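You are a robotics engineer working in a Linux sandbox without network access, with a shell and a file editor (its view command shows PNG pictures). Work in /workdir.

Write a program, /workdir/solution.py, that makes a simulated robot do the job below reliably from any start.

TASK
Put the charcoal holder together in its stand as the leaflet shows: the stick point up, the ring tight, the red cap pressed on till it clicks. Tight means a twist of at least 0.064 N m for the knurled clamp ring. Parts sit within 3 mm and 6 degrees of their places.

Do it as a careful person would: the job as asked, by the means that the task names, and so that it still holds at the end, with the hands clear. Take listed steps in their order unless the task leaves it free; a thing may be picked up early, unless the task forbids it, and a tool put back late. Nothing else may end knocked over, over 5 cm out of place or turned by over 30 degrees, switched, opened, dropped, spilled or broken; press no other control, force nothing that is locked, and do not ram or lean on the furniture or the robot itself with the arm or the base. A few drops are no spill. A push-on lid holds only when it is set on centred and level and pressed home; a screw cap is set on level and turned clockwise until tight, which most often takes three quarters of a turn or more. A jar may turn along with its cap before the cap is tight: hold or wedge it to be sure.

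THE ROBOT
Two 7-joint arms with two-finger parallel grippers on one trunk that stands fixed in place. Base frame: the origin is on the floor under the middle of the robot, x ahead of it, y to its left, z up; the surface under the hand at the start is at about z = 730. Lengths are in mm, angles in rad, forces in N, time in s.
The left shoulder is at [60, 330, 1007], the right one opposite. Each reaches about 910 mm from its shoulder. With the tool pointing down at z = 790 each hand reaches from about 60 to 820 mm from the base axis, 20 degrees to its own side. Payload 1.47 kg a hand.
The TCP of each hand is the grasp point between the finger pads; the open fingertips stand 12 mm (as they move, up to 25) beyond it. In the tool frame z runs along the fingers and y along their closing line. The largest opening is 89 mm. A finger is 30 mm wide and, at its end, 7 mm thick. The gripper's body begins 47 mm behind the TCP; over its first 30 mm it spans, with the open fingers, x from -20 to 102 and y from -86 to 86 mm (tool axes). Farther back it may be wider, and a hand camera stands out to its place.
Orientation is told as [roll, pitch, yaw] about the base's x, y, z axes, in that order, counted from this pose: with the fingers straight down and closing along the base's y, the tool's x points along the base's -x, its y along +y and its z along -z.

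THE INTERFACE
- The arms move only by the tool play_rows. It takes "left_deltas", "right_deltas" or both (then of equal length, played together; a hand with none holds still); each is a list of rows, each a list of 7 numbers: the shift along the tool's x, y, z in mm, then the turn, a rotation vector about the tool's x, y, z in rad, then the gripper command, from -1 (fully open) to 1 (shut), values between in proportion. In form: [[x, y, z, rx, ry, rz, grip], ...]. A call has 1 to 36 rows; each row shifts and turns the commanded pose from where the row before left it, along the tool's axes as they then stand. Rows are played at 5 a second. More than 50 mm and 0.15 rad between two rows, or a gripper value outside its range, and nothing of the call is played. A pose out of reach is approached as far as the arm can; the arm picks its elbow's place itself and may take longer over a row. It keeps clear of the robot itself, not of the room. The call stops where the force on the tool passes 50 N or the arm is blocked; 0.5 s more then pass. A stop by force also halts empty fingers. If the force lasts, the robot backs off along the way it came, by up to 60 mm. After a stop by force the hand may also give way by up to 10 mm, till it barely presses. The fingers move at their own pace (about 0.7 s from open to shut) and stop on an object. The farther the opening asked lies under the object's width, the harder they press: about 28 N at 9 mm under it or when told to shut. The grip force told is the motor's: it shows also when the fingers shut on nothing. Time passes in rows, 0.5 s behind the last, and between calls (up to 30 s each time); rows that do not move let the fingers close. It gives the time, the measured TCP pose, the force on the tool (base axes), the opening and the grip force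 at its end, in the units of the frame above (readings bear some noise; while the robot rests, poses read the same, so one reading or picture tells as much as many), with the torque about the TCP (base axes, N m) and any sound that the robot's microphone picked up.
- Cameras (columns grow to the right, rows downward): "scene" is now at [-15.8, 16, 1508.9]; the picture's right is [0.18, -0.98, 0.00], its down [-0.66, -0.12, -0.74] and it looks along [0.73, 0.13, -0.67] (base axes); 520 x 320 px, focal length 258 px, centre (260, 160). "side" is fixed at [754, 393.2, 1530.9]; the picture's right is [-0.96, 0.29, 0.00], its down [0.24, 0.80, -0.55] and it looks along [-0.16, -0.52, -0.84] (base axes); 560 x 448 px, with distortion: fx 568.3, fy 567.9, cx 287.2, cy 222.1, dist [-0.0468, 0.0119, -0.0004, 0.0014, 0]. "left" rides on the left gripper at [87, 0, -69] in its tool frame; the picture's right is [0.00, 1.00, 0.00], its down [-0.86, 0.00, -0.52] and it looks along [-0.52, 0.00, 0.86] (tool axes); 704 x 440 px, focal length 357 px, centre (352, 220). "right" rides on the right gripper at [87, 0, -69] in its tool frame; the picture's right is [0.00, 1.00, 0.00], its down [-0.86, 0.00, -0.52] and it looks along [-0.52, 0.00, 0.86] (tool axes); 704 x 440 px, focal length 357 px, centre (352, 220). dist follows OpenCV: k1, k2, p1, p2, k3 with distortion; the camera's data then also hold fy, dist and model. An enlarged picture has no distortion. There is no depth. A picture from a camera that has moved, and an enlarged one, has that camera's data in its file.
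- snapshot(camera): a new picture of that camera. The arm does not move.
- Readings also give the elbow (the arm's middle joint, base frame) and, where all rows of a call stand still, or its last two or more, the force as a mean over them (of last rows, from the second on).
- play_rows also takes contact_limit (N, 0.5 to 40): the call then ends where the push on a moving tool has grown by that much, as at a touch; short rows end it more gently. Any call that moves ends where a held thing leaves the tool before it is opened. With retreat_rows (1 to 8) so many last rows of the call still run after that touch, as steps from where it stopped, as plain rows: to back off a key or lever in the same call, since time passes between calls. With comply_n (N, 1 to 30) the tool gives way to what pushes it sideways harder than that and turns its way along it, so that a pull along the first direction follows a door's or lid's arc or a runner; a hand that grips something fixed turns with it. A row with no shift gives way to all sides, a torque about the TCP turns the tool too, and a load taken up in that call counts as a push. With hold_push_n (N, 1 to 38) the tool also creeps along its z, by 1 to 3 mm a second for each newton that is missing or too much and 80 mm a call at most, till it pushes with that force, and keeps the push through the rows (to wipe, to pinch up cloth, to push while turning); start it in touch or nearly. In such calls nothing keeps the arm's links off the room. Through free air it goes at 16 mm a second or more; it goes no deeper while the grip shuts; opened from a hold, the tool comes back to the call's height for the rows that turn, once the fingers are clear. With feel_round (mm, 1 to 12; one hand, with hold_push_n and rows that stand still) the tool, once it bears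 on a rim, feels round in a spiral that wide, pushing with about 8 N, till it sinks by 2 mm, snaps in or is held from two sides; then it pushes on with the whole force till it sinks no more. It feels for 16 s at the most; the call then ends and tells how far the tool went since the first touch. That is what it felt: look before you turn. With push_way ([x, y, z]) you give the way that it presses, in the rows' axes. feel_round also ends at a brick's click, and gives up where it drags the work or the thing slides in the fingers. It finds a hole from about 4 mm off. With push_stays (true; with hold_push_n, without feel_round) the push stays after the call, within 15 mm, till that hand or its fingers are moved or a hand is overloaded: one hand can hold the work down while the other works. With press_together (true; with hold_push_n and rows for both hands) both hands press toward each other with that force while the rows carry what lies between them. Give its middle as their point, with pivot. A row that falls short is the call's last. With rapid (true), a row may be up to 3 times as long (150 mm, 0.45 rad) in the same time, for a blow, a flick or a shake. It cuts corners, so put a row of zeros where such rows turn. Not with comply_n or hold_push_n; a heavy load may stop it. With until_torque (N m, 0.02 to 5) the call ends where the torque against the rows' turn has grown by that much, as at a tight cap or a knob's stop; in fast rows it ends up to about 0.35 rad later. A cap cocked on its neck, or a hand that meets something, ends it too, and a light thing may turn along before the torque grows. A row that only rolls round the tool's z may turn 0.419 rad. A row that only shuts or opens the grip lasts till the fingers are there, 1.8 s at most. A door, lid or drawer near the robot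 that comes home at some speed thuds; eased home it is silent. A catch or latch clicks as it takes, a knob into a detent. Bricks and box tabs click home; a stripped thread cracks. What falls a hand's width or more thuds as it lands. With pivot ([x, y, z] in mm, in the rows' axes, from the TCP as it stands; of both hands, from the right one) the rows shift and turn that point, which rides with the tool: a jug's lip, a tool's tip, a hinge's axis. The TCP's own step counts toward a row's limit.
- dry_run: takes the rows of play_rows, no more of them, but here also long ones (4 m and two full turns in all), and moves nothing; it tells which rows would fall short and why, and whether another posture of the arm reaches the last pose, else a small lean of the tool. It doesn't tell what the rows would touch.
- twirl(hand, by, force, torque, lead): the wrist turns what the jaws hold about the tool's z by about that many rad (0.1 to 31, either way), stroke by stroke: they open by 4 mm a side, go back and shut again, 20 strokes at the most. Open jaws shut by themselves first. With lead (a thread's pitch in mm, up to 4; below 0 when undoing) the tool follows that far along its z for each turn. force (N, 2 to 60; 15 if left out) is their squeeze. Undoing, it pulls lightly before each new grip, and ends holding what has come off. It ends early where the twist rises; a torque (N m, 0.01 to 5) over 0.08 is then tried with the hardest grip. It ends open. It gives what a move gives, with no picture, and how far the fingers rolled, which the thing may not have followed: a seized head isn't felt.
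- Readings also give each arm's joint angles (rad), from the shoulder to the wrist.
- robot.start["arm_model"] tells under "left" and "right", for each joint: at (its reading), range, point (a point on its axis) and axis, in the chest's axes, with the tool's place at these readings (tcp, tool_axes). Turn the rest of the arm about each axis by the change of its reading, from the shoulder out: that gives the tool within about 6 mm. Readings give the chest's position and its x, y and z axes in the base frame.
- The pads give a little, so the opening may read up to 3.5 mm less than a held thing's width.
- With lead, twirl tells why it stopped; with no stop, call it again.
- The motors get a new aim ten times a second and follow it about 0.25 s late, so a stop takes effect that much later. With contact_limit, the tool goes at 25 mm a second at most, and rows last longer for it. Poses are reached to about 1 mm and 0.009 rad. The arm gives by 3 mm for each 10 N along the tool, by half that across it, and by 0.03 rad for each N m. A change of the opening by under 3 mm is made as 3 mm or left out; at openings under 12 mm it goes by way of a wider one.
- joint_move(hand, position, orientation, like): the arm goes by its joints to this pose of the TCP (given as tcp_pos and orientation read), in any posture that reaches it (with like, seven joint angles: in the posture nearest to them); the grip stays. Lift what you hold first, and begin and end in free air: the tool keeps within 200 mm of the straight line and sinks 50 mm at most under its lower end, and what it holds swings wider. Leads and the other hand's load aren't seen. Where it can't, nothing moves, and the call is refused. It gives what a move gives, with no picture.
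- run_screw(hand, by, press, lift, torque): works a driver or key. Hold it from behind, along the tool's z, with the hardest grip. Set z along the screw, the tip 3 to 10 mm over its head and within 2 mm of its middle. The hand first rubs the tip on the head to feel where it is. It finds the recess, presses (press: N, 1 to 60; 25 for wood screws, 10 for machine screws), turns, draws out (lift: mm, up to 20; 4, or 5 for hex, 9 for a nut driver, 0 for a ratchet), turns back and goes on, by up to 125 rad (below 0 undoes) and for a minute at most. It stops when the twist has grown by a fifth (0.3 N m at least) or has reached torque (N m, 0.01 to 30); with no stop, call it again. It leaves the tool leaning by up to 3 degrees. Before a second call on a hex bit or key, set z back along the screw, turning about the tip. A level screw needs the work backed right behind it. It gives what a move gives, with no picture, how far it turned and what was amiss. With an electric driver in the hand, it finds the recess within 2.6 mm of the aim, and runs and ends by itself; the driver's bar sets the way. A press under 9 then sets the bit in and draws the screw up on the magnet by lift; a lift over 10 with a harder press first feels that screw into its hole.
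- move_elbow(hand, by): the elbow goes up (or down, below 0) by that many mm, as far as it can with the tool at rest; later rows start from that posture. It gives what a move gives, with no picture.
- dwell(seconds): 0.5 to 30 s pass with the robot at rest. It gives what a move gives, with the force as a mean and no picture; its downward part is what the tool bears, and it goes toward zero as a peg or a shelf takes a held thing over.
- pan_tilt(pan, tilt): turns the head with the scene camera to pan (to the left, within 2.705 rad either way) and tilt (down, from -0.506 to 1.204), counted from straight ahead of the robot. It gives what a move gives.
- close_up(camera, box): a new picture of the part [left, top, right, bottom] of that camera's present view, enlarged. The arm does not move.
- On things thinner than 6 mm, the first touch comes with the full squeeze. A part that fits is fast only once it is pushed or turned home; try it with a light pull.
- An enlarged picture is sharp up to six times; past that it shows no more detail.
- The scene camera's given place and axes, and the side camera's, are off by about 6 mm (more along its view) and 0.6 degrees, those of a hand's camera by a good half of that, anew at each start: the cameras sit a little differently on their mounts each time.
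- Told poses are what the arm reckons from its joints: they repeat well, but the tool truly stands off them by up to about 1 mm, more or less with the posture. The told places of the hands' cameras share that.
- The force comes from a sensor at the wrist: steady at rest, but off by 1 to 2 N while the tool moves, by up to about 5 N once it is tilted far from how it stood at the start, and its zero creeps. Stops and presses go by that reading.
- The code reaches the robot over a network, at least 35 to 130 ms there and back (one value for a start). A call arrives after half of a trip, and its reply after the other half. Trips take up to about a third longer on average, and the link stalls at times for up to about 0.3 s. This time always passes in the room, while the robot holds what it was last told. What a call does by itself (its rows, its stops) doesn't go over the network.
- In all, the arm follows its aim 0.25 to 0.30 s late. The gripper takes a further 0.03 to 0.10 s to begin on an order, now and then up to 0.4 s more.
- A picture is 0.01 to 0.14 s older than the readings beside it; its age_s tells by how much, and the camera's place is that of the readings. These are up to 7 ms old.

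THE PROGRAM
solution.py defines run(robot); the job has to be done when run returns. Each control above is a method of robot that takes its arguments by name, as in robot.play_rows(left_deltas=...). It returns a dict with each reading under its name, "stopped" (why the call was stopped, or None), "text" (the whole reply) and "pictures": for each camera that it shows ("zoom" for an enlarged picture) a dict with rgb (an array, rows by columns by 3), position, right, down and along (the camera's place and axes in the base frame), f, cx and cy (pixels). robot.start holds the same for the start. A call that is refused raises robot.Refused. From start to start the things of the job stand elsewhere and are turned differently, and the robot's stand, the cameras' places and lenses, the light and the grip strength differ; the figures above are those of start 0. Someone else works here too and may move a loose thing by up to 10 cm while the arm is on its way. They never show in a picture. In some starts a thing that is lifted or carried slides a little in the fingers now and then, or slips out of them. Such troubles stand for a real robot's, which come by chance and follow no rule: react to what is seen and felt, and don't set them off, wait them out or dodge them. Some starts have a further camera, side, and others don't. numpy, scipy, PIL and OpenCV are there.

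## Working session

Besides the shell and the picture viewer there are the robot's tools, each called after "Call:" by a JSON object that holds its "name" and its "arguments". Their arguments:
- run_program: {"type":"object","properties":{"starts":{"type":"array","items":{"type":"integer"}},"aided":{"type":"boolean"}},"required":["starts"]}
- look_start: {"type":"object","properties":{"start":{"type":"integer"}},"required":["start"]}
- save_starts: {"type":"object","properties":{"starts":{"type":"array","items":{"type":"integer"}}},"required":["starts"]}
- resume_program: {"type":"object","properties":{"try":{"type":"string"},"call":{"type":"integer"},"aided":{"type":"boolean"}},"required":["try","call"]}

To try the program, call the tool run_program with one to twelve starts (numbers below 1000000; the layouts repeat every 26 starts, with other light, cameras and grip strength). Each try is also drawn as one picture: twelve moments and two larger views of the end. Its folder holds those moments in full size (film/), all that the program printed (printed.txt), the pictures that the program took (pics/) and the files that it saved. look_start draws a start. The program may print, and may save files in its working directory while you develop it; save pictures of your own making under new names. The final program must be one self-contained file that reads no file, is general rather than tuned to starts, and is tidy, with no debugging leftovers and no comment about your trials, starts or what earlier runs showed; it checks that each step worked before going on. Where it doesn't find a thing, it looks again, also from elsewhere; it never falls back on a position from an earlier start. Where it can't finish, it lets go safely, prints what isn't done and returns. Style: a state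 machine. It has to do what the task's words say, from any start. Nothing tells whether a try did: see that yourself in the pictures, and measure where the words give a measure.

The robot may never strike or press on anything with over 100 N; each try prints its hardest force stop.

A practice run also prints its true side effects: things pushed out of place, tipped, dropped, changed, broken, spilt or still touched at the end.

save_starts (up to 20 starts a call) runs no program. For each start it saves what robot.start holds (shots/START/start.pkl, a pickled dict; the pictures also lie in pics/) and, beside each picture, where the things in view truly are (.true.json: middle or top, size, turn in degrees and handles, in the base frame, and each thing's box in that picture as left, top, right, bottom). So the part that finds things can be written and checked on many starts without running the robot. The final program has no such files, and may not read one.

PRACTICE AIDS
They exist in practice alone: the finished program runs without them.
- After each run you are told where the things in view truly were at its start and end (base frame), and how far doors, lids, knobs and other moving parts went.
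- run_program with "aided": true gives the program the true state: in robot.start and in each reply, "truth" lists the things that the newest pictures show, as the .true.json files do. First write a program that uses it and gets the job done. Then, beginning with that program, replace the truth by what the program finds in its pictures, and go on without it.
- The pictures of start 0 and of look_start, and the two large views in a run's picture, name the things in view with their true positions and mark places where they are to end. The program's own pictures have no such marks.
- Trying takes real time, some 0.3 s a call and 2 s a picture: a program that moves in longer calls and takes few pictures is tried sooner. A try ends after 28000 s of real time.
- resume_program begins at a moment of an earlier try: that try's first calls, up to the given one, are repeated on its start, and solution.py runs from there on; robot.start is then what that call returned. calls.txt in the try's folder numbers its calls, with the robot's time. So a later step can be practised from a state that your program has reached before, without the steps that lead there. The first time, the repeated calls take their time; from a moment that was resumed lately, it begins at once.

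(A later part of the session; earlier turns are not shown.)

```bash
cd /workdir && ls && wc -l src/* && cat build.sh && cat src/a_geometry.py
```

```text
aided1.py
aided2.py
all.sh
build.sh
core.py
dv.py
exp.py
kin.py
last.sh
lib.py
mont.py
o.jpg
pics
runs
shots
solution.py
src
start0
t1.py
t10.py
t11.py
t12.py
t13.py
t14.py
t15.py
t16.py
t2.py
t3.py
t4.py
t5.py
t6.py
t7.py
t8.py
t9.py
tmp
vis.py
vw.py
x_collect.py
x_tilt.py
  262 src/a_geometry.py
  204 src/b_vision.py
  139 src/c_scene.py
  279 src/d_arms.py
  458 src/e_job.py
   69 src/z_dev.py
 1411 total
#!/bin/sh
# build.sh [dev [extra.py]]
cd /workdir; cat src/[a-e]_*.py > core.py
if [ "$1" = dev ]; then cat core.py src/z_dev.py $2 > solution.py; else cp core.py solution.py; fi
python -c "import ast;ast.parse(open('solution.py').read())"
"""Puts the charcoal holder together in its stand: barrel, collet, stick, ring, cap.

The hand cameras find each thing by fitting its shape to the edges in the picture. A state
machine (Job) fetches the parts in the leaflet's order, feels each one into its place, screws
the ring tight and presses the cap on till it clicks. A part that is moved or dropped is looked
for again and taken as it stands or lies. Lengths are in mm, angles in rad, forces in N.
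"""
import enum
import itertools
import math
from collections import Counter, namedtuple

import cv2
import numpy as np
from scipy.spatial.transform import Rotation

TABLE = 730.0
X, Y, UP = np.eye(3)
SIXTH = math.pi / 3


# ------------------------------------------------------------------------------------ geometry

def turn(vector):
    return Rotation.from_rotvec(vector).as_matrix()


def unit(vectors):
    return vectors / np.maximum(np.linalg.norm(vectors, axis=-1, keepdims=True), 1e-9)


def heading(vector):
    return math.atan2(vector[1], vector[0])


def frame(axis, toward):
    """Axes with z along `axis` and x as near to `toward` as can be."""
    y = unit(np.cross(axis, toward))
    return np.column_stack([np.cross(y, axis), y, axis])


def lattice(reach, step):
    """Points `step` apart in a box that reaches so far to each side of the origin."""
    ticks = [np.arange(-(r // step), r // step + 1) * step for r in reach]
    return np.stack(np.meshgrid(*ticks), -1).reshape(-1, 3)


def line(a, b, gap):
    """Points along a straight edge, each with the edge's direction."""
    a, b = np.array(a, float), np.array(b, float)
    n = max(1, round(np.linalg.norm(b - a) / gap))
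    return np.hstack([a + np.outer((np.arange(n) + 0.5) / n, b - a), np.tile(unit(b - a), (n, 1))])


def circle(radius, z, gap):
    """Points round a level circle, each with the circle's direction."""
    a = np.linspace(0, 2 * math.pi, max(8, round(2 * math.pi * radius / gap)), endpoint=False)
    c, s = np.cos(a), np.sin(a)
    return np.column_stack([radius * c, radius * s, z + 0 * a, -s, c, 0 * a])


class Pose:
    """A place and three axes; also a rigid motion."""

    def __init__(self, p=(0, 0, 0), R=np.eye(3)):
        self.p, self.R = np.array(p, float), R

    def __matmul__(self, other):
        return Pose(self.world(other.p), self.R @ other.R)

    def inverse(self):
        return Pose(-self.p @ self.R, self.R.T)

    def world(self, points):
        return self.p + points @ self.R.T

    def local(self, points):
        return (points - self.p) @ self.R

    def shifted(self, shift):
        return Pose(self.p + shift, self.R)

    def turned(self, vector, about):
        Q = turn(vector)
        return Pose(about + Q @ (self.p - about), Q @ self.R)

    @property
    def axis(self):
        return self.R[:, 2]


# -------------------------------------------------------------------------------------- shapes

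class Turned:
    """A shape round the z axis. `outer` and `bore` list (height, radius, shows as an edge)."""

    FLATS = np.array([turn(k * SIXTH * UP) @ X for k in range(3)])
    CORNERS = np.array([turn((k + 0.5) * SIXTH * UP) @ X for k in range(7)]) / math.cos(SIXTH / 2)

    def __init__(self, outer, bore=(), hex_up_to=-1, hex_bore=False):
        self.outer, self.bore = np.array(outer, float), np.array(bore, float).reshape(-1, 3)
        self.hex_up_to, self.hex_bore = hex_up_to, hex_bore
        self.hexagonal = hex_bore or hex_up_to > 0
        self.height, self.radius = self.outer[-1, 0], self.outer[:, 1].max()
        self.middle = self.height / 2 * UP
        self.skin = np.vstack([circle(self.radius_at(z), z, 3)[:, :3] for z in
                               np.linspace(0, self.height, round(self.height / 3))])

    def radius_at(self, z):
        return np.interp(z, self.outer[:, 0], self.outer[:, 1])

    def solid(self, points):
        z = points[..., 2]
        round_r = np.hypot(points[..., 0], points[..., 1])
        hex_r = np.abs(points @ self.FLATS.T).max(-1) if self.hexagonal else round_r
        inside = (z > 0.1) & (z < self.height - 0.1)
        inside &= np.where(z < self.hex_up_to, hex_r, round_r) < self.radius_at(z) - 0.15
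        if len(self.bore):
            bore_r = np.interp(z, self.bore[:, 0], self.bore[:, 1], left=-1)
            inside &= (hex_r if self.hex_bore else round_r) > bore_r + 0.15
        return inside

    def rim(self, z, radius, hexagonal, gap):
        if not hexagonal:
            return [circle(radius, z, gap)]
        corners = self.CORNERS * radius + z * UP
        return [line(a, b, gap) for a, b in zip(corners, corners[1:])]

    def edges(self, eye, gap):
        """The rims, and the lines along which the sides turn away from the eye."""
        found = []
        for z, r, _ in self.outer[self.outer[:, 2] > 0]:
            found += self.rim(z, r, z <= self.hex_up_to, gap)
        for z, r, _ in self.bore[self.bore[:, 2] > 0]:
            found += self.rim(z, r, self.hex_bore, gap)
        for (z0, r0, _), (z1, r1, _) in zip(self.outer, self.outer[1:]):
            if z1 - z0 < 1.5:
                continue
            cosine = (r0 + (r1 - r0) / (z1 - z0) * (eye[2] - z0)) / (math.hypot(*eye[:2]) + 1e-6)
            ways = []
            if z1 <= self.hex_up_to:
                ways = self.CORNERS[:6]
            elif abs(cosine) < 1:
                ways = [turn((heading(eye) + s * math.acos(cosine)) * UP) @ X for s in (1, -1)]
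            found += [line(w * r0 + z0 * UP, w * r1 + z1 * UP, gap) for w in ways]
        return np.vstack(found)


class Blocks:
    """A shape of boxes, each given by its lowest and its highest corner."""

    hexagonal = False

    def __init__(self, *boxes):
        self.boxes = np.array(boxes, float)
        self.middle = self.boxes[0].mean(0)

    @property
    def skin(self):
        """Points on the boxes' tops."""
        return np.vstack([lattice(((hi - lo) / 2 + 0.01) * (X + Y), 2.5)
                          + np.append((lo + hi)[:2] / 2, hi[2]) for lo, hi in self.boxes])

    def distance(self, points):
        return np.min([np.linalg.norm(points - np.clip(points, lo, hi), axis=-1)
                       for lo, hi in self.boxes], 0)

    def solid(self, points):
        return np.any([((points > lo + 0.1) & (points < hi - 0.1)).all(-1)
                       for lo, hi in self.boxes], 0)

    def edges(self, eye, gap):
        """The edges round the boxes' tops."""
        found = []
        for (x0, y0, _), (x1, y1, z) in self.boxes:
            corners = [(x0, y0, z), (x1, y0, z), (x1, y1, z), (x0, y1, z), (x0, y0, z)]
            found += [line(a, b, 3 * gap) for a, b in zip(corners, corners[1:])]
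        return np.vstack(found)


class Body(namedtuple("Body", "shape pose")):
    """A shape at a pose; the pose's origin is the middle of its foot."""

    def moved(self, motion):
        return Body(self.shape, motion @ self.pose)

    def shifted(self, shift):
        return Body(self.shape, self.pose.shifted(shift))

    def solid(self, points):
        return self.shape.solid(self.pose.local(points))

    @property
    def middle(self):
        return self.pose.world(self.shape.middle)

    @property
    def skin(self):
        return self.pose.world(self.shape.skin)

    @property
    def upright(self):
        return self.pose.axis[2] > 0.9


BOARD_TOP = 18.0
SHAPES = {
    "board": Blocks([(-75, -95, 0), (75, 95, BOARD_TOP)], [(67, -95, BOARD_TOP), (75, 95, 32)]),
    "stand": Turned([(0, 46, 1), (14.7, 46, 1), (36, 23.5, 0)], [(8, 10.2, 0), (36, 10.2, 1)],
                    hex_bore=True),
    "barrel": Turned([(0, 9.3, 1), (1, 10, 0), (81.3, 10, 1), (82, 9.3, 0), (82.1, 8.7, 0),
                      (93.4, 9, 1), (94, 8, 1)], [(60, 6.7, 0), (94, 6.7, 1)], hex_up_to=82),
    "collet": Turned([(0, 5.7, 1), (0.7, 6.5, 1), (19.99, 6.5, 0), (20, 8, 1), (27.5, 8, 1),
                      (31, 6.8, 1)], [(0, 4.25, 1), (31, 4.25, 1)]),
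    "stick": Turned([(0, 3, 1), (1, 4, 1), (72, 4, 1), (86, 1, 1)]),
    "ring": Turned([(0, 13.3, 1), (25.6, 13.2, 1), (25.61, 8, 1), (31.3, 8, 1), (33, 7, 1)],
                   [(0, 9.4, 1), (20, 9.4, 0), (24, 4.6, 0), (33, 4.6, 1)]),
    "cap": Turned([(0, 11, 1), (30.2, 11, 1), (36.2, 9, 0), (38, 4, 0)],
                  [(0, 8.5, 1), (30, 8.5, 0)]),
}

# grip: the fingers' lowest point, over the part's foot; sunk: its depth in the board's hole;
# base: the thing whose axis it is aimed at. Over the table: mouth, the height that the fingers
# keep above; entry, where its foot begins to go in or on; seat, where its foot comes to rest.
Part = namedtuple("Part", "step grip sunk base mouth entry seat")
PARTS = {
    "barrel": Part("barrel into the stand", 48, 13, "stand", mouth=36, entry=36, seat=8),
    "collet": Part("collet into the barrel", 12, 0, "barrel", mouth=102, entry=102, seat=82),
    "stick": Part("stick into the collet", 50, 14, "collet", mouth=113, entry=113, seat=58),
    "ring": Part("ring on and tight", 4, 0, "collet", mouth=0, entry=144, seat=94),
    "cap": Part("cap on and clicked", 5, 0, "ring", mouth=0, entry=144, seat=117.5),
}


# --------------------------------------------------------------------------------- the gripper

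FULL_OPENING = 88.7
CAMERA_MOUNT = Pose((86.7, 0, -69.4), frame(unit(np.array([-0.517, 0, 0.856])), Y))
PALM = Blocks([(-20, -86, -77), (102, 86, -47)], [(-42, -45, -250), (45, 45, -77)],
              [(45, -45, -105), (115, 45, -55)])
# Outline of a fully open finger in the tool's axes, as the hand camera sees it.
FINGER_EDGES = [((11.45, 44.42, 10.65), (-10.55, 44.54, 10.8)),
                ((-14.5, 44.55, 7.25), (-13.66, 44.18, -22.75)),
                ((16.3, 51.19, -3.75), (16.28, 51.18, 8.25)),
                ((15.64, 50.65, 10.03), (15.76, 47.35, 9.9))]


def fingertip(opening):
    """How far the fingertips stand beyond the TCP."""
    return 24.9 - (opening - 18) ** 2 / 400


def fingers(opening, margin=0.0):
    """Both fingers with their links, in the tool's axes."""
    y, z = opening / 2, fingertip(opening)
    boxes = np.array([[(-15, y, z - 45), (15, y + 7, z)],
                      [(-11, y + 7, z - 45), (11, y + 14, z - 12)],
                      [(-18, y + 3, -47), (18, y + 22, z - 36)],
                      [(-18, y + 22, -47), (18, y + 45, z - 52)]]) + [[-margin], [margin]]
    return Blocks(*boxes, *np.sort(boxes * (1, -1, 1), 1))
```

```bash
cd /workdir && cat src/b_vision.py
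```

```text
# -------------------------------------------------------------------------------------- seeing

# Colours, told by red over green, blue over green and brightness (logarithms), each against
# the table's, which takes the light's and the camera's cast out.
COLOURS = {
    "table": lambda red, blue, light: (abs(red) < 0.08) & (abs(blue) < 0.08),
    "board": lambda red, blue, light: (abs(red - 0.16) < 0.07) & (abs(blue - 0.15) < 0.06),
    "stand": lambda red, blue, light: blue - red > 0.07,
    "barrel": lambda red, blue, light: (red > 0.27) & (red < 0.8) & (blue < 0.02),
    "collet": lambda red, blue, light: (blue < -0.25) & (red < 0.8),
    "stick": lambda red, blue, light: (light < -0.55) & (abs(red - 0.15) < 0.12) & (blue > -0.05),
    "ring": lambda red, blue, light: (abs(red - 0.15) < 0.12) & (abs(blue - 0.1) < 0.1),
    "cap": lambda red, blue, light: red > 0.65,
}
RAY_STEPS = np.geomspace(0.4, 130, 50)[:, None]


class View:
    """A picture, the pose of its camera, and the fingers that stand in it."""

    def __init__(self, picture, camera, blind=None):
        self.rgb, self.f, self.camera, self.blind = picture["rgb"], picture["f"], camera, blind
        self.centre = np.array([picture["cx"], picture["cy"]]) - 0.5
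        self.size = np.array(self.rgb.shape[1::-1])
        self.maps = {}

    def project(self, points):
        q = self.camera.local(points)
        return self.centre + self.f * q[..., :2] / np.maximum(q[..., 2:], 1)

    def rays(self, pixels):
        flat = (pixels - self.centre) / self.f
        return np.concatenate([flat, np.ones_like(flat[..., :1])], -1) @ self.camera.R.T

    def ground(self, pixels, z):
        """Where the pixels' rays come down to height z."""
        rays = self.rays(pixels)
        return self.camera.p + rays * (z - self.camera.p[2]) / np.minimum(rays[..., 2:], -0.05)

    def scale(self, points):
        """Pixels per mm."""
        return self.f / np.maximum(self.camera.local(points)[..., 2], 1)

    def shows(self, points):
        """Which points lie in the picture and clear of the fingers."""
        pixels = self.project(points)
        seen = ((pixels > 3) & (pixels < self.size - 4)).all(-1)
        if self.blind and seen.any():
            rays = unit(points[seen] - self.camera.p)[:, None] * np.arange(50, 150, 2)[:, None]
            nearer = np.arange(50, 150, 2) < self.f / self.scale(points[seen])[:, None]
            seen[seen] = ~(self.blind.solid(self.camera.p + rays) & nearer).any(1)
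        return seen

    @staticmethod
    def sample(image, pixels):
        pixels = pixels.astype(np.float32)
        return cv2.remap(image, pixels[..., 0], pixels[..., 1], cv2.INTER_LINEAR)

    def across(self, pixels, normals, blur):
        """The squared contrast across the given lines less that along them, and their sum."""
        blur = max(0.7, 2 ** (round(2 * math.log2(blur)) / 2))
        if blur not in self.maps:
            rgb = self.rgb.astype(np.float32) + 20
            soft, level = (cv2.GaussianBlur(rgb, (0, 0), k * blur) for k in (1, 4))
            gx, gy = (cv2.Sobel(soft, -1, *d) * (blur / 8) / level for d in ((1, 0), (0, 1)))
            self.maps[blur] = np.dstack([(gx * gx).sum(2), (gy * gy).sum(2), (gx * gy).sum(2)])
        xx, yy, xy = np.moveaxis(self.sample(self.maps[blur], pixels), -1, 0)
        nx, ny = normals[..., 0], normals[..., 1]
        return (xx - yy) * (nx * nx - ny * ny) + 4 * xy * nx * ny, xx + yy

    def colour(self, name):
        """A mask of the pixels with that thing's colour. The table must fill much of the view."""
        if "tints" not in self.maps:
            log = np.log(cv2.GaussianBlur(self.rgb.astype(np.float32), (0, 0), 0.8) + 8)
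            tints = np.dstack([log[..., 0] - log[..., 1], log[..., 2] - log[..., 1], log.mean(2)])
            pale = tints[..., 0] + tints[..., 1]
            table = np.median(tints[pale < np.percentile(pale, 40)], 0)
            self.maps["tints"] = np.moveaxis(tints - table, -1, 0)
        return COLOURS[name](*self.maps["tints"]).astype(np.float32)

    def patch(self, body):
        """A mask of the pixels that the body covers."""
        hull = cv2.convexHull(self.project(body.skin).round().astype(np.int32))
        return cv2.fillConvexPoly(np.zeros(self.rgb.shape[:2], np.uint8), hull, 1) > 0

    def share(self, body, name):
        """How much of the body's place in the picture has that thing's colour."""
        patch = self.patch(body)
        return self.colour(name)[patch].sum() / max(1, patch.sum())

    def outline(self, body, hiding=(), gap=0.7):
        """The body's edges as far as neither it nor the `hiding` bodies cover them."""
        edges = body.shape.edges(body.pose.local(self.camera.p), gap)
        points, ways = body.pose.world(edges[:, :3]), edges[:, 3:] @ body.pose.R.T
        seen = self.shows(points)
        rays = points[seen, None] + unit(self.camera.p - points[seen])[:, None] * RAY_STEPS
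        seen[seen] = ~np.any([other.solid(rays).any(1) for other in (body, *hiding)], 0)
        return Outline(self, points[seen], ways[seen])


class Outline:
    """Edge points that are expected in a view, with the edges' directions."""

    def __init__(self, view, points, ways):
        self.view, self.points, self.ways = view, points, ways

    def drawn(self, motion):
        """The moved points, their pixels, normals and weights (foreshortened ones count less)."""
        points = motion.world(self.points)
        pixels = self.view.project(points)
        along = self.view.project(motion.world(self.points + 0.1 * self.ways)) - pixels
        weights = np.minimum(1, 10 * np.linalg.norm(along, axis=1) / self.view.scale(points))
        return points, pixels, unit(along)[:, ::-1] * (1, -1), weights

    def scores(self, shifts, blur):
        """How well the picture's edges run along the outline at each shift, from -1 to 1."""
        if len(self.points) < 8:
            return np.zeros(len(shifts))
        points, _, normals, weights = self.drawn(Pose())
        blur *= self.view.scale(points).mean()
        found = []
        for some in np.array_split(shifts, 1 + len(shifts) // 2000):
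            across, total = self.view.across(self.view.project(points + some[:, None]),
                                             normals, blur)
            found.append(across / (total + 0.03 ** 2) @ weights / weights.sum())
        return np.concatenate(found)

    def match(self, motion, reach):
        """Finds an edge beside each point: gives the way to it, its distance and its clarity."""
        view = self.view
        points, pixels, normals, weights = self.drawn(motion)
        scale = view.scale(points)
        span = max(2.0, reach * scale.mean())
        steps = np.linspace(-span, span, 25)
        across, _ = view.across(pixels[:, None] + normals[:, None] * steps[:, None],
                                normals[:, None], span / 6)
        contrast = np.sqrt(np.maximum(across, 0))
        before, here, after = contrast[:, :-2], contrast[:, 1:-1], contrast[:, 2:]
        peaks = here * ((here > before) & (here >= after))
        best = (peaks / (peaks + 0.05) * np.exp(-1.5 * (steps[1:-1] / span) ** 2)).argmax(1)
        a, b, c, peak = (v[np.arange(len(best)), best] for v in (before, here, after, peaks))
        between = np.clip(0.5 * (a - c) / np.minimum(a - 2 * b + c, -1e-9), -0.5, 0.5)
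        offset = steps[best + 1] + between * (steps[1] - steps[0])
        slant = -((pixels - view.centre) * normals).sum(1) / view.f
        ways = unit(np.column_stack([normals, slant])) @ view.camera.R.T
        clarity = peak ** 2 / (peak ** 2 + 0.02 ** 2)
        return points, ways, offset / scale / np.hypot(1, slant), clarity, weights


def align(outlines, about, window, doubt, axes=np.eye(3), step=0.5):
    """The motion that lays the outlines on the pictures' edges, and the share that then fits.

    Shifts along `axes` are tried within `window`. The best one is refined in all six freedoms
    (turning round `about`), each as far as its `doubt` allows.
    """
    outlines = [outline for outline in outlines if len(outline.points) >= 8]
    if not outlines:
        return Pose(), 0.0
    shifts = lattice(window, step) @ axes.T
    shift = shifts[sum(outline.scores(shifts, 0.6 * step) for outline in outlines).argmax()]
    motion, state, doubt = Pose(shift), np.zeros(6), np.array(doubt, float)
    for reach in (3 * step, 2 * step, 1, 0.7, 0.5, 0.5, 0.4):
        normal, pull, fitting = np.eye(6), -state, []
        for outline in outlines:
            points, ways, miss, clarity, weights = outline.match(motion, reach)
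            slopes = np.hstack([ways @ axes, np.cross(points - about - shift, ways) @ axes]) * doubt
            weights = weights / weights.sum()
            trust = 30 * weights * clarity / ((0.4 * reach) ** 2 + miss ** 2)
            normal, pull = normal + slopes.T * trust @ slopes, pull + slopes.T @ (trust * miss)
            near = np.maximum(0.25, 0.6 / outline.view.scale(points))
            fitting.append(weights @ (clarity * np.exp(-(miss / near) ** 2)))
        state = state + np.linalg.solve(normal, pull)
        change = (state * doubt).reshape(2, 3) @ axes.T
        motion = Pose(shift).turned(change[1], about + shift).shifted(change[0])
    return motion, float(np.mean(fitting))


def locate(views, guess, window, doubt, hiding=(), axes=np.eye(3), step=0.5, turns=((0, 0, 0),)):
    """The body near `guess` in the views, and how well it fits; each of the turns is tried."""
    results = []
    for vector in turns:
        body = guess.moved(Pose().turned(vector, guess.middle))
        outlines = [view.outline(body, hiding, gap=1.2) for view in views]
        motion, quality = align(outlines, body.middle, window, doubt, axes, step)
        results.append((body.moved(motion), quality))
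    return max(results, key=lambda result: result[1])


def measure_mount(picture):
    """Where the hand camera truly sits, from the open fingers in its picture; None if unclear."""
    edges = np.vstack([line(np.multiply(a, side), np.multiply(b, side), 0.7)
                       for a, b in FINGER_EDGES for side in ((1, 1, 1), (1, -1, 1))])
    view = View(picture, CAMERA_MOUNT)
    motion = Pose()
    for window, step in ((12, 0.8), (0, 0.3)):
        points = motion.world(edges[:, :3])
        seen = view.shows(points)
        outline = Outline(view, points[seen], edges[seen, 3:])
        further, quality = align([outline], CAMERA_MOUNT.p, [window] * 3, [3] * 3 + [0.006] * 3,
                                 CAMERA_MOUNT.R, step)
        motion = further @ motion
    return motion.inverse() @ CAMERA_MOUNT if quality > 0.7 else None
```

```bash
cd /workdir && cat src/c_scene.py
```

```text
# ----------------------------------------------------------------------------------- the scene

HEX_TURNS = [a * UP for a in np.arange(6) * SIXTH / 6]


def blobs(mask, least):
    """The pixels of the mask's largest patches, if they have at least so many."""
    clean = cv2.morphologyEx(mask.astype(np.uint8), cv2.MORPH_OPEN, np.ones((5, 5)))
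    _, labels, stats, _ = cv2.connectedComponentsWithStats(clean)
    order = 1 + np.argsort(-stats[1:, cv2.CC_STAT_AREA])
    return [np.argwhere(labels == k)[:, ::-1] for k in order[:4]
            if stats[k, cv2.CC_STAT_AREA] >= least]


def find_board(view):
    found = [(None, 0.35)]
    for pixels in blobs(view.colour("board"), 6000):
        flat = view.ground(pixels, TABLE + BOARD_TOP)[:, :2].astype(np.float32)
        (x, y), _, degrees = cv2.minAreaRect(flat)
        guess = Body(SHAPES["board"], Pose((x, y, TABLE), turn(math.radians(degrees) * UP)))
        turns = [(k * math.pi / 2 + off) * UP for k in range(4) for off in (-0.04, 0, 0.04)]
        found.append(locate([view], guess, (20, 20, 0), (5, 5, 1, 0, 0, 0.05), step=1.5,
                            turns=turns))
    return max(found, key=lambda result: result[1])[0]


def find_stand(view):
    """The stand; unlike its pictures on the leaflet, it has the table round it."""
    found = [(None, 0.25)]
    for pixels in blobs(view.colour("stand"), 1500):
        x, y, _ = view.ground(pixels, TABLE + 15).mean(0)
        stand, quality = locate([view], Body(SHAPES["stand"], Pose((x, y, TABLE))), (18, 18, 0),
                                (3, 3, 0, 0, 0, 0.3), step=1, turns=HEX_TURNS)
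        around = view.project(stand.pose.world(circle(56, 0, 5)[:, :3]))
        if view.sample(view.colour("table"), around[None]).mean() > 0.3:
            found.append((stand, quality))
    return max(found, key=lambda result: result[1])[0]


def free_depth(view):
    """How far ahead the table is seen to be free of the leaflet."""
    cells = np.stack(np.meshgrid(np.arange(400, 1100, 4), np.arange(-250, 251, 10), TABLE), -1)
    table = view.sample(view.colour("table"), view.project(cells[:, :, 0]))
    free = cv2.erode(table, np.ones((1, 3))) > 0.9
    depths = (free * cells[:, :, 0, 0]).max(1)
    return np.percentile(depths[depths > 0], 25) if depths.any() else None


class Scene:
    """What is known of the things on the table."""

    def __init__(self):
        self.bodies = {}
        self.built = []
        self.free_to = None

    def others(self, name):
        return [body for other, body in self.bodies.items() if other != name]

    def holder(self):
        """The stand and the parts that are in it."""
        return [self.bodies[name] for name in ("stand", *self.built)]

    def move_holder(self, motion):
        for name in ("stand", *self.built):
            self.bodies[name] = self.bodies[name].moved(motion)

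    def top(self, name=None):
        """The height of the tallest thing, that one left out."""
        return max(body.skin[:, 2].max() for body in self.others(name))

    def floor(self, points):
        """The height of the table or the board under the points."""
        local = self.bodies["board"].pose.local(points)
        return TABLE + BOARD_TOP * (abs(local[..., :2]) < SHAPES["board"].boxes[0, 1, :2]).all(-1)

    def seated(self, name):
        """The part as it would sit in the holder."""
        base = self.bodies[PARTS[name].base]
        x, y, _ = base.pose.world(base.shape.height * UP)
        return Body(SHAPES[name], Pose((x, y, TABLE + PARTS[name].seat), self.bodies["stand"].pose.R))

    def obstacles(self, name):
        """Points on everything but that part, with the leaflet as a wall that leans back."""
        wall = lattice((0, 400, 140), 10) + (self.free_to, 0, TABLE + 140)
        wall[:, 0] += 0.25 * (wall[:, 2] - TABLE)
        return np.vstack([wall, *(body.skin for body in self.others(name))])

    def rests(self, name, lying):
        """The ways in which the part can stand or lie: its axes, and its middle's height."""
        shape = SHAPES[name]
        if not lying:
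            yaws = HEX_TURNS if shape.hexagonal else [0 * UP]
            return [(turn(yaw) @ self.bodies["board"].pose.R, shape.height / 2) for yaw in yaws]
        yaws = np.linspace(0, 2 * math.pi, round(shape.height), endpoint=False)
        return [(frame(turn(yaw * UP) @ X, UP), shape.radius) for yaw in yaws]

    def hunt(self, view, name, lying):
        """Likely poses of the loose part in a view from high up, the best first."""
        shape = SHAPES[name]
        colour = view.colour(name)
        for other in self.bodies.keys() - {name, "board"}:
            colour[view.patch(self.bodies[other])] = 0
        colour = cv2.blur(colour, (5, 5))
        pixels = np.argwhere(colour > 0.3)[:, ::-1]
        pixels = pixels[pixels.sum(1) % 2 == 0]
        tiles = (pixels // 40) @ (1, 100)
        found = []
        for floor, (axes, height) in itertools.product((TABLE, TABLE + BOARD_TOP),
                                                       self.rests(name, lying)):
            sunk = PARTS[name].sunk if floor > TABLE and not lying else 0
            middles = view.ground(pixels, floor + height - sunk)
            spine = middles[:, None] + np.outer((-0.25, 0.25), axes[:, 2] * shape.height)
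            likely = (self.floor(middles) == floor) & (middles[:, 0] < self.free_to)
            for k in range(2):
                u, v = np.clip(view.project(spine[:, k]).round(), 0, view.size - 1).astype(int).T
                likely &= colour[v, u] > 0.2
            for tile in np.unique(tiles[likely]):
                spots = middles[likely & (tiles == tile)]
                first = spots[len(spots) // 2]
                body = Body(shape, Pose(first - axes @ shape.middle, axes))
                outline = view.outline(body, [self.bodies["board"]], gap=2.5)
                scores = outline.scores(spots - first, 0.9)
                if view.shows(first[None])[0]:
                    found.append((scores.max(), body.shifted(spots[scores.argmax()] - first)))
        found.sort(key=lambda result: -result[0])
        fits = [self.refit([view], name, body, 2) for _, body in found[:12]]
        ranked = [(quality * math.sqrt(view.share(body, name)), body) for body, quality in fits]
        return [body for rank, body in sorted(ranked, key=lambda result: -result[0]) if rank > 0.25]

    def refit(self, views, name, guess, window):
        """The loose part near its supposed pose, and how well it fits."""
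        if guess.upright:
            doubt, axes = (3, 3, 1, 0.005, 0.005, 0.1), np.eye(3)
        else:
            doubt, axes = (3, 3, 1.5, 0.1, 0.1, 0.1), frame(UP, guess.pose.axis)
        return locate(views, guess, (window, window, 0), doubt, self.others(name), axes)
```

```bash
cd /workdir && cat src/d_arms.py
```

```text
# ------------------------------------------------------------------------------------ the arms

TOOL_AT_ZERO = np.diag([-1.0, 1.0, -1.0])


def attitude(azimuth, tilt):
    """Tool axes with the fingers down, tilted toward `azimuth`, and the camera on that side."""
    return turn(azimuth * UP) @ turn(-tilt * Y) @ np.diag([1.0, -1.0, -1.0])


class Link:
    """The robot, with its newest readings and all that it has heard."""

    def __init__(self, robot):
        self.robot, self.readings, self.sounds = robot, dict(robot.start), []

    def call(self, control, **arguments):
        reply = getattr(self.robot, control)(**arguments)
        self.readings.update(reply)
        if reply.get("heard"):
            self.sounds.append(str(reply["heard"]))
        return reply


class Chain:
    """The joints of one arm."""

    def __init__(self, start, side):
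        model = start["arm_model"][side]
        chest = Pose(start["chest position"], np.array(start["chest axes"]).T)
        self.at, self.limits = np.array(model["at"]), np.array(model["range"]) + (0.15, -0.15)
        self.points = chest.world(np.array(model["point"]))
        self.axes = unit(np.array(model["axis"])) @ chest.R.T
        self.tool = chest @ Pose(model["tcp"], np.array(model["tool_axes"]).T)
        self.shoulder, self.sign = self.points[0], (1 if side == "right" else -1)

    def forward(self, angles):
        """The tool's pose, and how it moves (mm, and 200 times rad) with each joint."""
        motion, points, axes = Pose(), [], []
        for point, axis, Q in zip(self.points, self.axes,
                                  turn(self.axes * (angles - self.at)[:, None])):
            points.append(motion.world(point))
            axes.append(motion.R @ axis)
            motion = motion @ Pose(point - Q @ point, Q)
        tool = motion @ self.tool
        return tool, np.vstack([np.cross(axes, tool.p - points).T, 200 * np.transpose(axes)])

    def solve(self, pose):
        """Joint angles for the pose with the elbow up and the arm untwisted, or None."""
        angles = np.array([self.sign * heading(pose.p - self.shoulder), 0.5, 0, 1.7, 0, 0.6, 0])
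        twists = np.array([0, 0, 1, 0, 1, 0, 0])
        ease = 1 - 0.4 * twists
        for k in range(60):
            tool, slopes = self.forward(angles)
            miss = np.append(pose.p - tool.p,
                             200 * Rotation.from_matrix(pose.R @ tool.R.T).as_rotvec())
            if k > 15 and np.linalg.norm(miss) < 0.1:
                return angles
            untwist = -0.3 * angles * twists * (k < 15)
            eased = slopes * ease
            step = untwist + ease * (eased.T @ np.linalg.solve(eased @ eased.T + 25 * np.eye(6),
                                                               miss - slopes @ untwist))
            angles = np.clip(angles + step * 0.3 / max(0.3, abs(step).max()), *self.limits.T)
        return None


class Arm:
    """One arm with its gripper and its camera."""

    def __init__(self, link, side):
        self.link, self.side = link, side
        self.chain = Chain(link.robot.start, side)
        self.home = Pose((600, -440 * self.chain.sign, 1000), attitude(-0.2 * self.chain.sign, 0.45))
        self.mount, self.aim, self.grip = CAMERA_MOUNT, self.pose, -1.0

    def reading(self, name):
        return np.array(self.link.readings[f"{self.side}_{name}"], float)

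    @property
    def pose(self):
        turned = Rotation.from_euler("xyz", self.reading("orientation")).as_matrix()
        return Pose(self.reading("tcp_pos"), turned @ TOOL_AT_ZERO)

    @property
    def opening(self):
        return float(self.reading("width"))

    def azimuth(self, point):
        return heading(point - self.chain.shoulder)

    def play(self, rows, **limits):
        """Plays rows of shifts and turns; tells whether they ran to their end."""
        for k in range(0, len(rows), 36):
            some = [[*map(float, row), self.grip] for row in rows[k:k + 36]]
            if self.link.call("play_rows", **{f"{self.side}_deltas": some}, **limits)["stopped"]:
                self.aim = self.pose
                return False
            for row in some:
                self.aim = self.aim @ Pose(row[:3], turn(row[3:6]))
        return True

    def move(self, goal, step=30.0, **limits):
        """Goes straight to the pose, by `step` a row; tells whether nothing stopped it."""
        if np.linalg.norm(self.pose.p - self.aim.p) > 2:
            self.aim = self.pose
        way = self.aim.inverse() @ goal
        swing = Rotation.from_matrix(way.R).as_rotvec()
        n = math.ceil(max(np.linalg.norm(way.p) / step, np.linalg.norm(swing) / 0.12, 1))
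        rows = [np.append(way.p @ turn(swing * k / n), swing) / n for k in range(n)]
        return self.play(rows, **limits)

    def shift(self, shift, step=30.0, **limits):
        return self.move(self.aim.shifted(shift), step, **limits)

    def push(self, shift, rows=1):
        """Shifts the commanded pose so many times, however far the tool lags behind it."""
        return self.play([np.append(shift @ self.aim.R, (0, 0, 0))] * rows)

    def rise(self, z):
        """Goes straight up till the TCP is at least so high."""
        return self.pose.p[2] > z - 2 or self.shift((z - self.aim.p[2]) * UP)

    def settle(self, goal, point, **limits):
        """Goes to the pose and corrects till that point of the tool is where it should be."""
        free = self.move(goal, 10, **limits)
        for _ in range(4):
            miss = goal.world(point) - self.pose.world(point)
            if not free or np.linalg.norm(miss * (1, 1, 0.4)) < 0.3:
                break
            free = self.shift(0.7 * miss)
        return free

    def travel(self, goal):
        """Goes by the joints to a pose in free air; tells whether it got there."""
        angles = self.chain.solve(goal)
        if angles is None:
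            return False
        orientation = Rotation.from_matrix(goal.R @ TOOL_AT_ZERO).as_euler("xyz")
        try:
            reply = self.link.call("joint_move", hand=self.side, position=goal.p.tolist(),
                                   orientation=orientation.tolist(), like=angles.tolist())
        except self.link.robot.Refused:
            return self.move(goal, contact_limit=8) and np.linalg.norm(self.pose.p - goal.p) < 5
        self.aim = self.pose if reply["stopped"] else goal
        return not reply["stopped"]

    def open(self, opening):
        """Sets the opening; 0 shuts the fingers on what is between them."""
        self.grip = max(-1.0, 1 - 2 * opening / FULL_OPENING)
        self.play([np.zeros(6)])

    def rest(self, seconds=0.5):
        """Lets the arm come to rest; gives the force on the tool."""
        self.link.call("dwell", seconds=seconds)
        return self.reading("ft_force")

    def view(self, picture):
        return View(picture, self.pose @ self.mount, Body(fingers(self.opening, 0.7), self.pose))

    def snapshot(self):
        self.rest()
        return self.link.call("snapshot", camera=self.side)["pictures"][self.side]

    def look(self):
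        return self.view(self.snapshot())

    def zoom(self, points, margin):
        """An enlarged view that takes in the points and `margin` mm round them."""
        wide = self.view(self.link.robot.start["pictures"][self.side])
        pixels = wide.project(points)
        pad = margin * wide.scale(points).mean()
        low, high = pixels.min(0) - pad, pixels.max(0) + pad
        half = wide.size / 2 * np.clip(((high - low) / wide.size).max(), 1 / 6, 1)
        middle = np.clip((low + high) / 2, half, wide.size - half)
        box = np.concatenate([middle - half, middle + half]).round().astype(int).tolist()
        return self.view(self.link.call("close_up", camera=self.side, box=box)["pictures"]["zoom"])


# ------------------------------------------------------------------------------------ planning

# hold: the part's pose in the tool's axes; place: the tool's pose with the part in its seat.
Grasp = namedtuple("Grasp", "arm opening hold place")


def clearance(tool, opening, points, for_fingers):
    """The least gap between the hand and the points; the fingers mind only `for_fingers`."""
    local = tool.local(points)
    near = np.linalg.norm(local, axis=1) < 100
    lowest = min(tool.world(np.array(list(itertools.product(*box.T))))[:, 2].min()
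                 for box in PALM.boxes)
    return min(PALM.distance(local).min(), lowest - TABLE,
               fingers(opening).distance(local[near & for_fingers]).min(initial=99))


def pose_cost(arm, tool, opening, points, for_fingers):
    """How bad it is to come down from above to this pose of the tool; infinite if it can't be."""
    gap = min(clearance(tool.shifted(up * UP), opening, points, for_fingers) for up in (0, 15, 40))
    if gap < 1:
        return math.inf
    postures = [arm.chain.solve(tool.shifted(up * UP)) for up in (0, 950 - tool.p[2])]
    if any(angles is None for angles in postures):
        return math.inf
    elbow = min(angles[3] for angles in postures)
    return 0.3 * max(0, 7 - gap) + 3 * max(0, 1.05 - elbow)


def ways_to_grip(scene, name, arm):
    """Poses of the tool on the loose part, each with its tilt against the part and a cost."""
    body, part = scene.bodies[name], PARTS[name]
    axis, radius, grip = body.pose.axis, body.shape.radius, part.grip
    if body.upright:
        if np.linalg.norm((body.middle - scene.bodies["stand"].middle)[:2]) < 10:
            grip = max(grip, TABLE + part.mouth + 3 - body.pose.p[2])
        straight = arm.azimuth(body.middle)
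        offs = np.array([0, -0.35, 0.35, -0.7, 0.7])
        if body.shape.hexagonal:
            offs = (heading(body.pose.R @ Y) - straight) % SIXTH - np.array([0, SIXTH])
        ways = [(turn((straight + off) * UP) @ X, tilt, 0, abs(off) + 3 * (tilt - 0.55))
                for tilt in (0.55, 0.7, 0.85) for off in offs]
    else:
        ways = [(turn(roll * axis) @ -UP, math.pi / 2 + lean, radius - 1.5,
                 4 * (abs(roll) + abs(lean)))
                for lean in (0, -0.15, 0.15) for roll in (0, -0.15, 0.15, -0.3, 0.3)]
    for toward, tilt, inset, cost in ways:
        axes = frame(axis, toward) @ attitude(0, tilt)
        corner = np.array([-15, 0, fingertip(2 * radius) - inset])
        tool = Pose(body.pose.world(grip * UP) - axes @ corner, axes)
        if not body.upright:
            lowest = lowest_finger(tool, 2 * radius + 8)
            short = max(0, body.middle[2] - radius + 1 - lowest)
            if short > inset - 1.5:
                continue
            tool = tool.shifted(short * UP)
        yield tool, cost


def lowest_finger(tool, opening):
    """The height of the fingertips' lowest corner."""
    corners = itertools.product((-15, 15), (-opening / 2 - 7, opening / 2 + 7), [fingertip(opening)])
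    return tool.world(np.array(list(corners)))[:, 2].min()


def best_placing(scene, name, arm, hold):
    """The best pose of the tool for setting the held part into the holder, with its cost."""
    seat = scene.seated(name).pose
    lift = max(0, TABLE + PARTS[name].mouth + 3 - lowest_finger(seat @ hold.inverse(), 20))
    points = scene.obstacles(name)
    off_holder = np.linalg.norm((points - seat.p)[:, :2], axis=1) > 47
    best = (math.inf, None)
    for spin in np.arange(0, 6, 1 if SHAPES[name].hexagonal else 1 / 3) * SIXTH:
        tool = seat.turned(spin * UP, seat.p).shifted(lift * UP) @ hold.inverse()
        off = abs(math.remainder(heading(tool.axis) - arm.azimuth(seat.p), 2 * math.pi))
        if off < min(1.2, best[0]):
            cost = off + pose_cost(arm, tool, 2 * SHAPES[name].radius + 20, points, off_holder)
            best = min(best, (cost, tool), key=lambda option: option[0])
    return best


def plan_grasp(scene, name, arms):
    """The best way to take the loose part and set it in, if any; the first arm is preferred."""
    body, points = scene.bodies[name], scene.obstacles(name)
    beside = (points[:, 2] > max(body.skin[:, 2].min(), scene.floor(body.middle)) + 2)
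    if body.upright:
        beside &= np.linalg.norm((points - body.middle)[:, :2], axis=1) > 14
    options = [(cost + extra + 0.3 * arms.index(arm), arm, tool, 2 * body.shape.radius + play)
               for arm in arms for tool, cost in ways_to_grip(scene, name, arm)
               for play, extra in ((20, 0), (12, 0.5), (7, 1.5))]
    best = (math.inf, None)
    for cost, arm, tool, opening in sorted(options, key=lambda option: option[0]):
        if cost < best[0]:
            cost += pose_cost(arm, tool, opening, points, beside)
        if cost < best[0]:
            hold = tool.inverse() @ body.pose
            placing, place = best_placing(scene, name, arm, hold)
            if cost + placing < best[0]:
                best = (cost + placing, Grasp(arm, opening, hold, place))
    return best[1]
```

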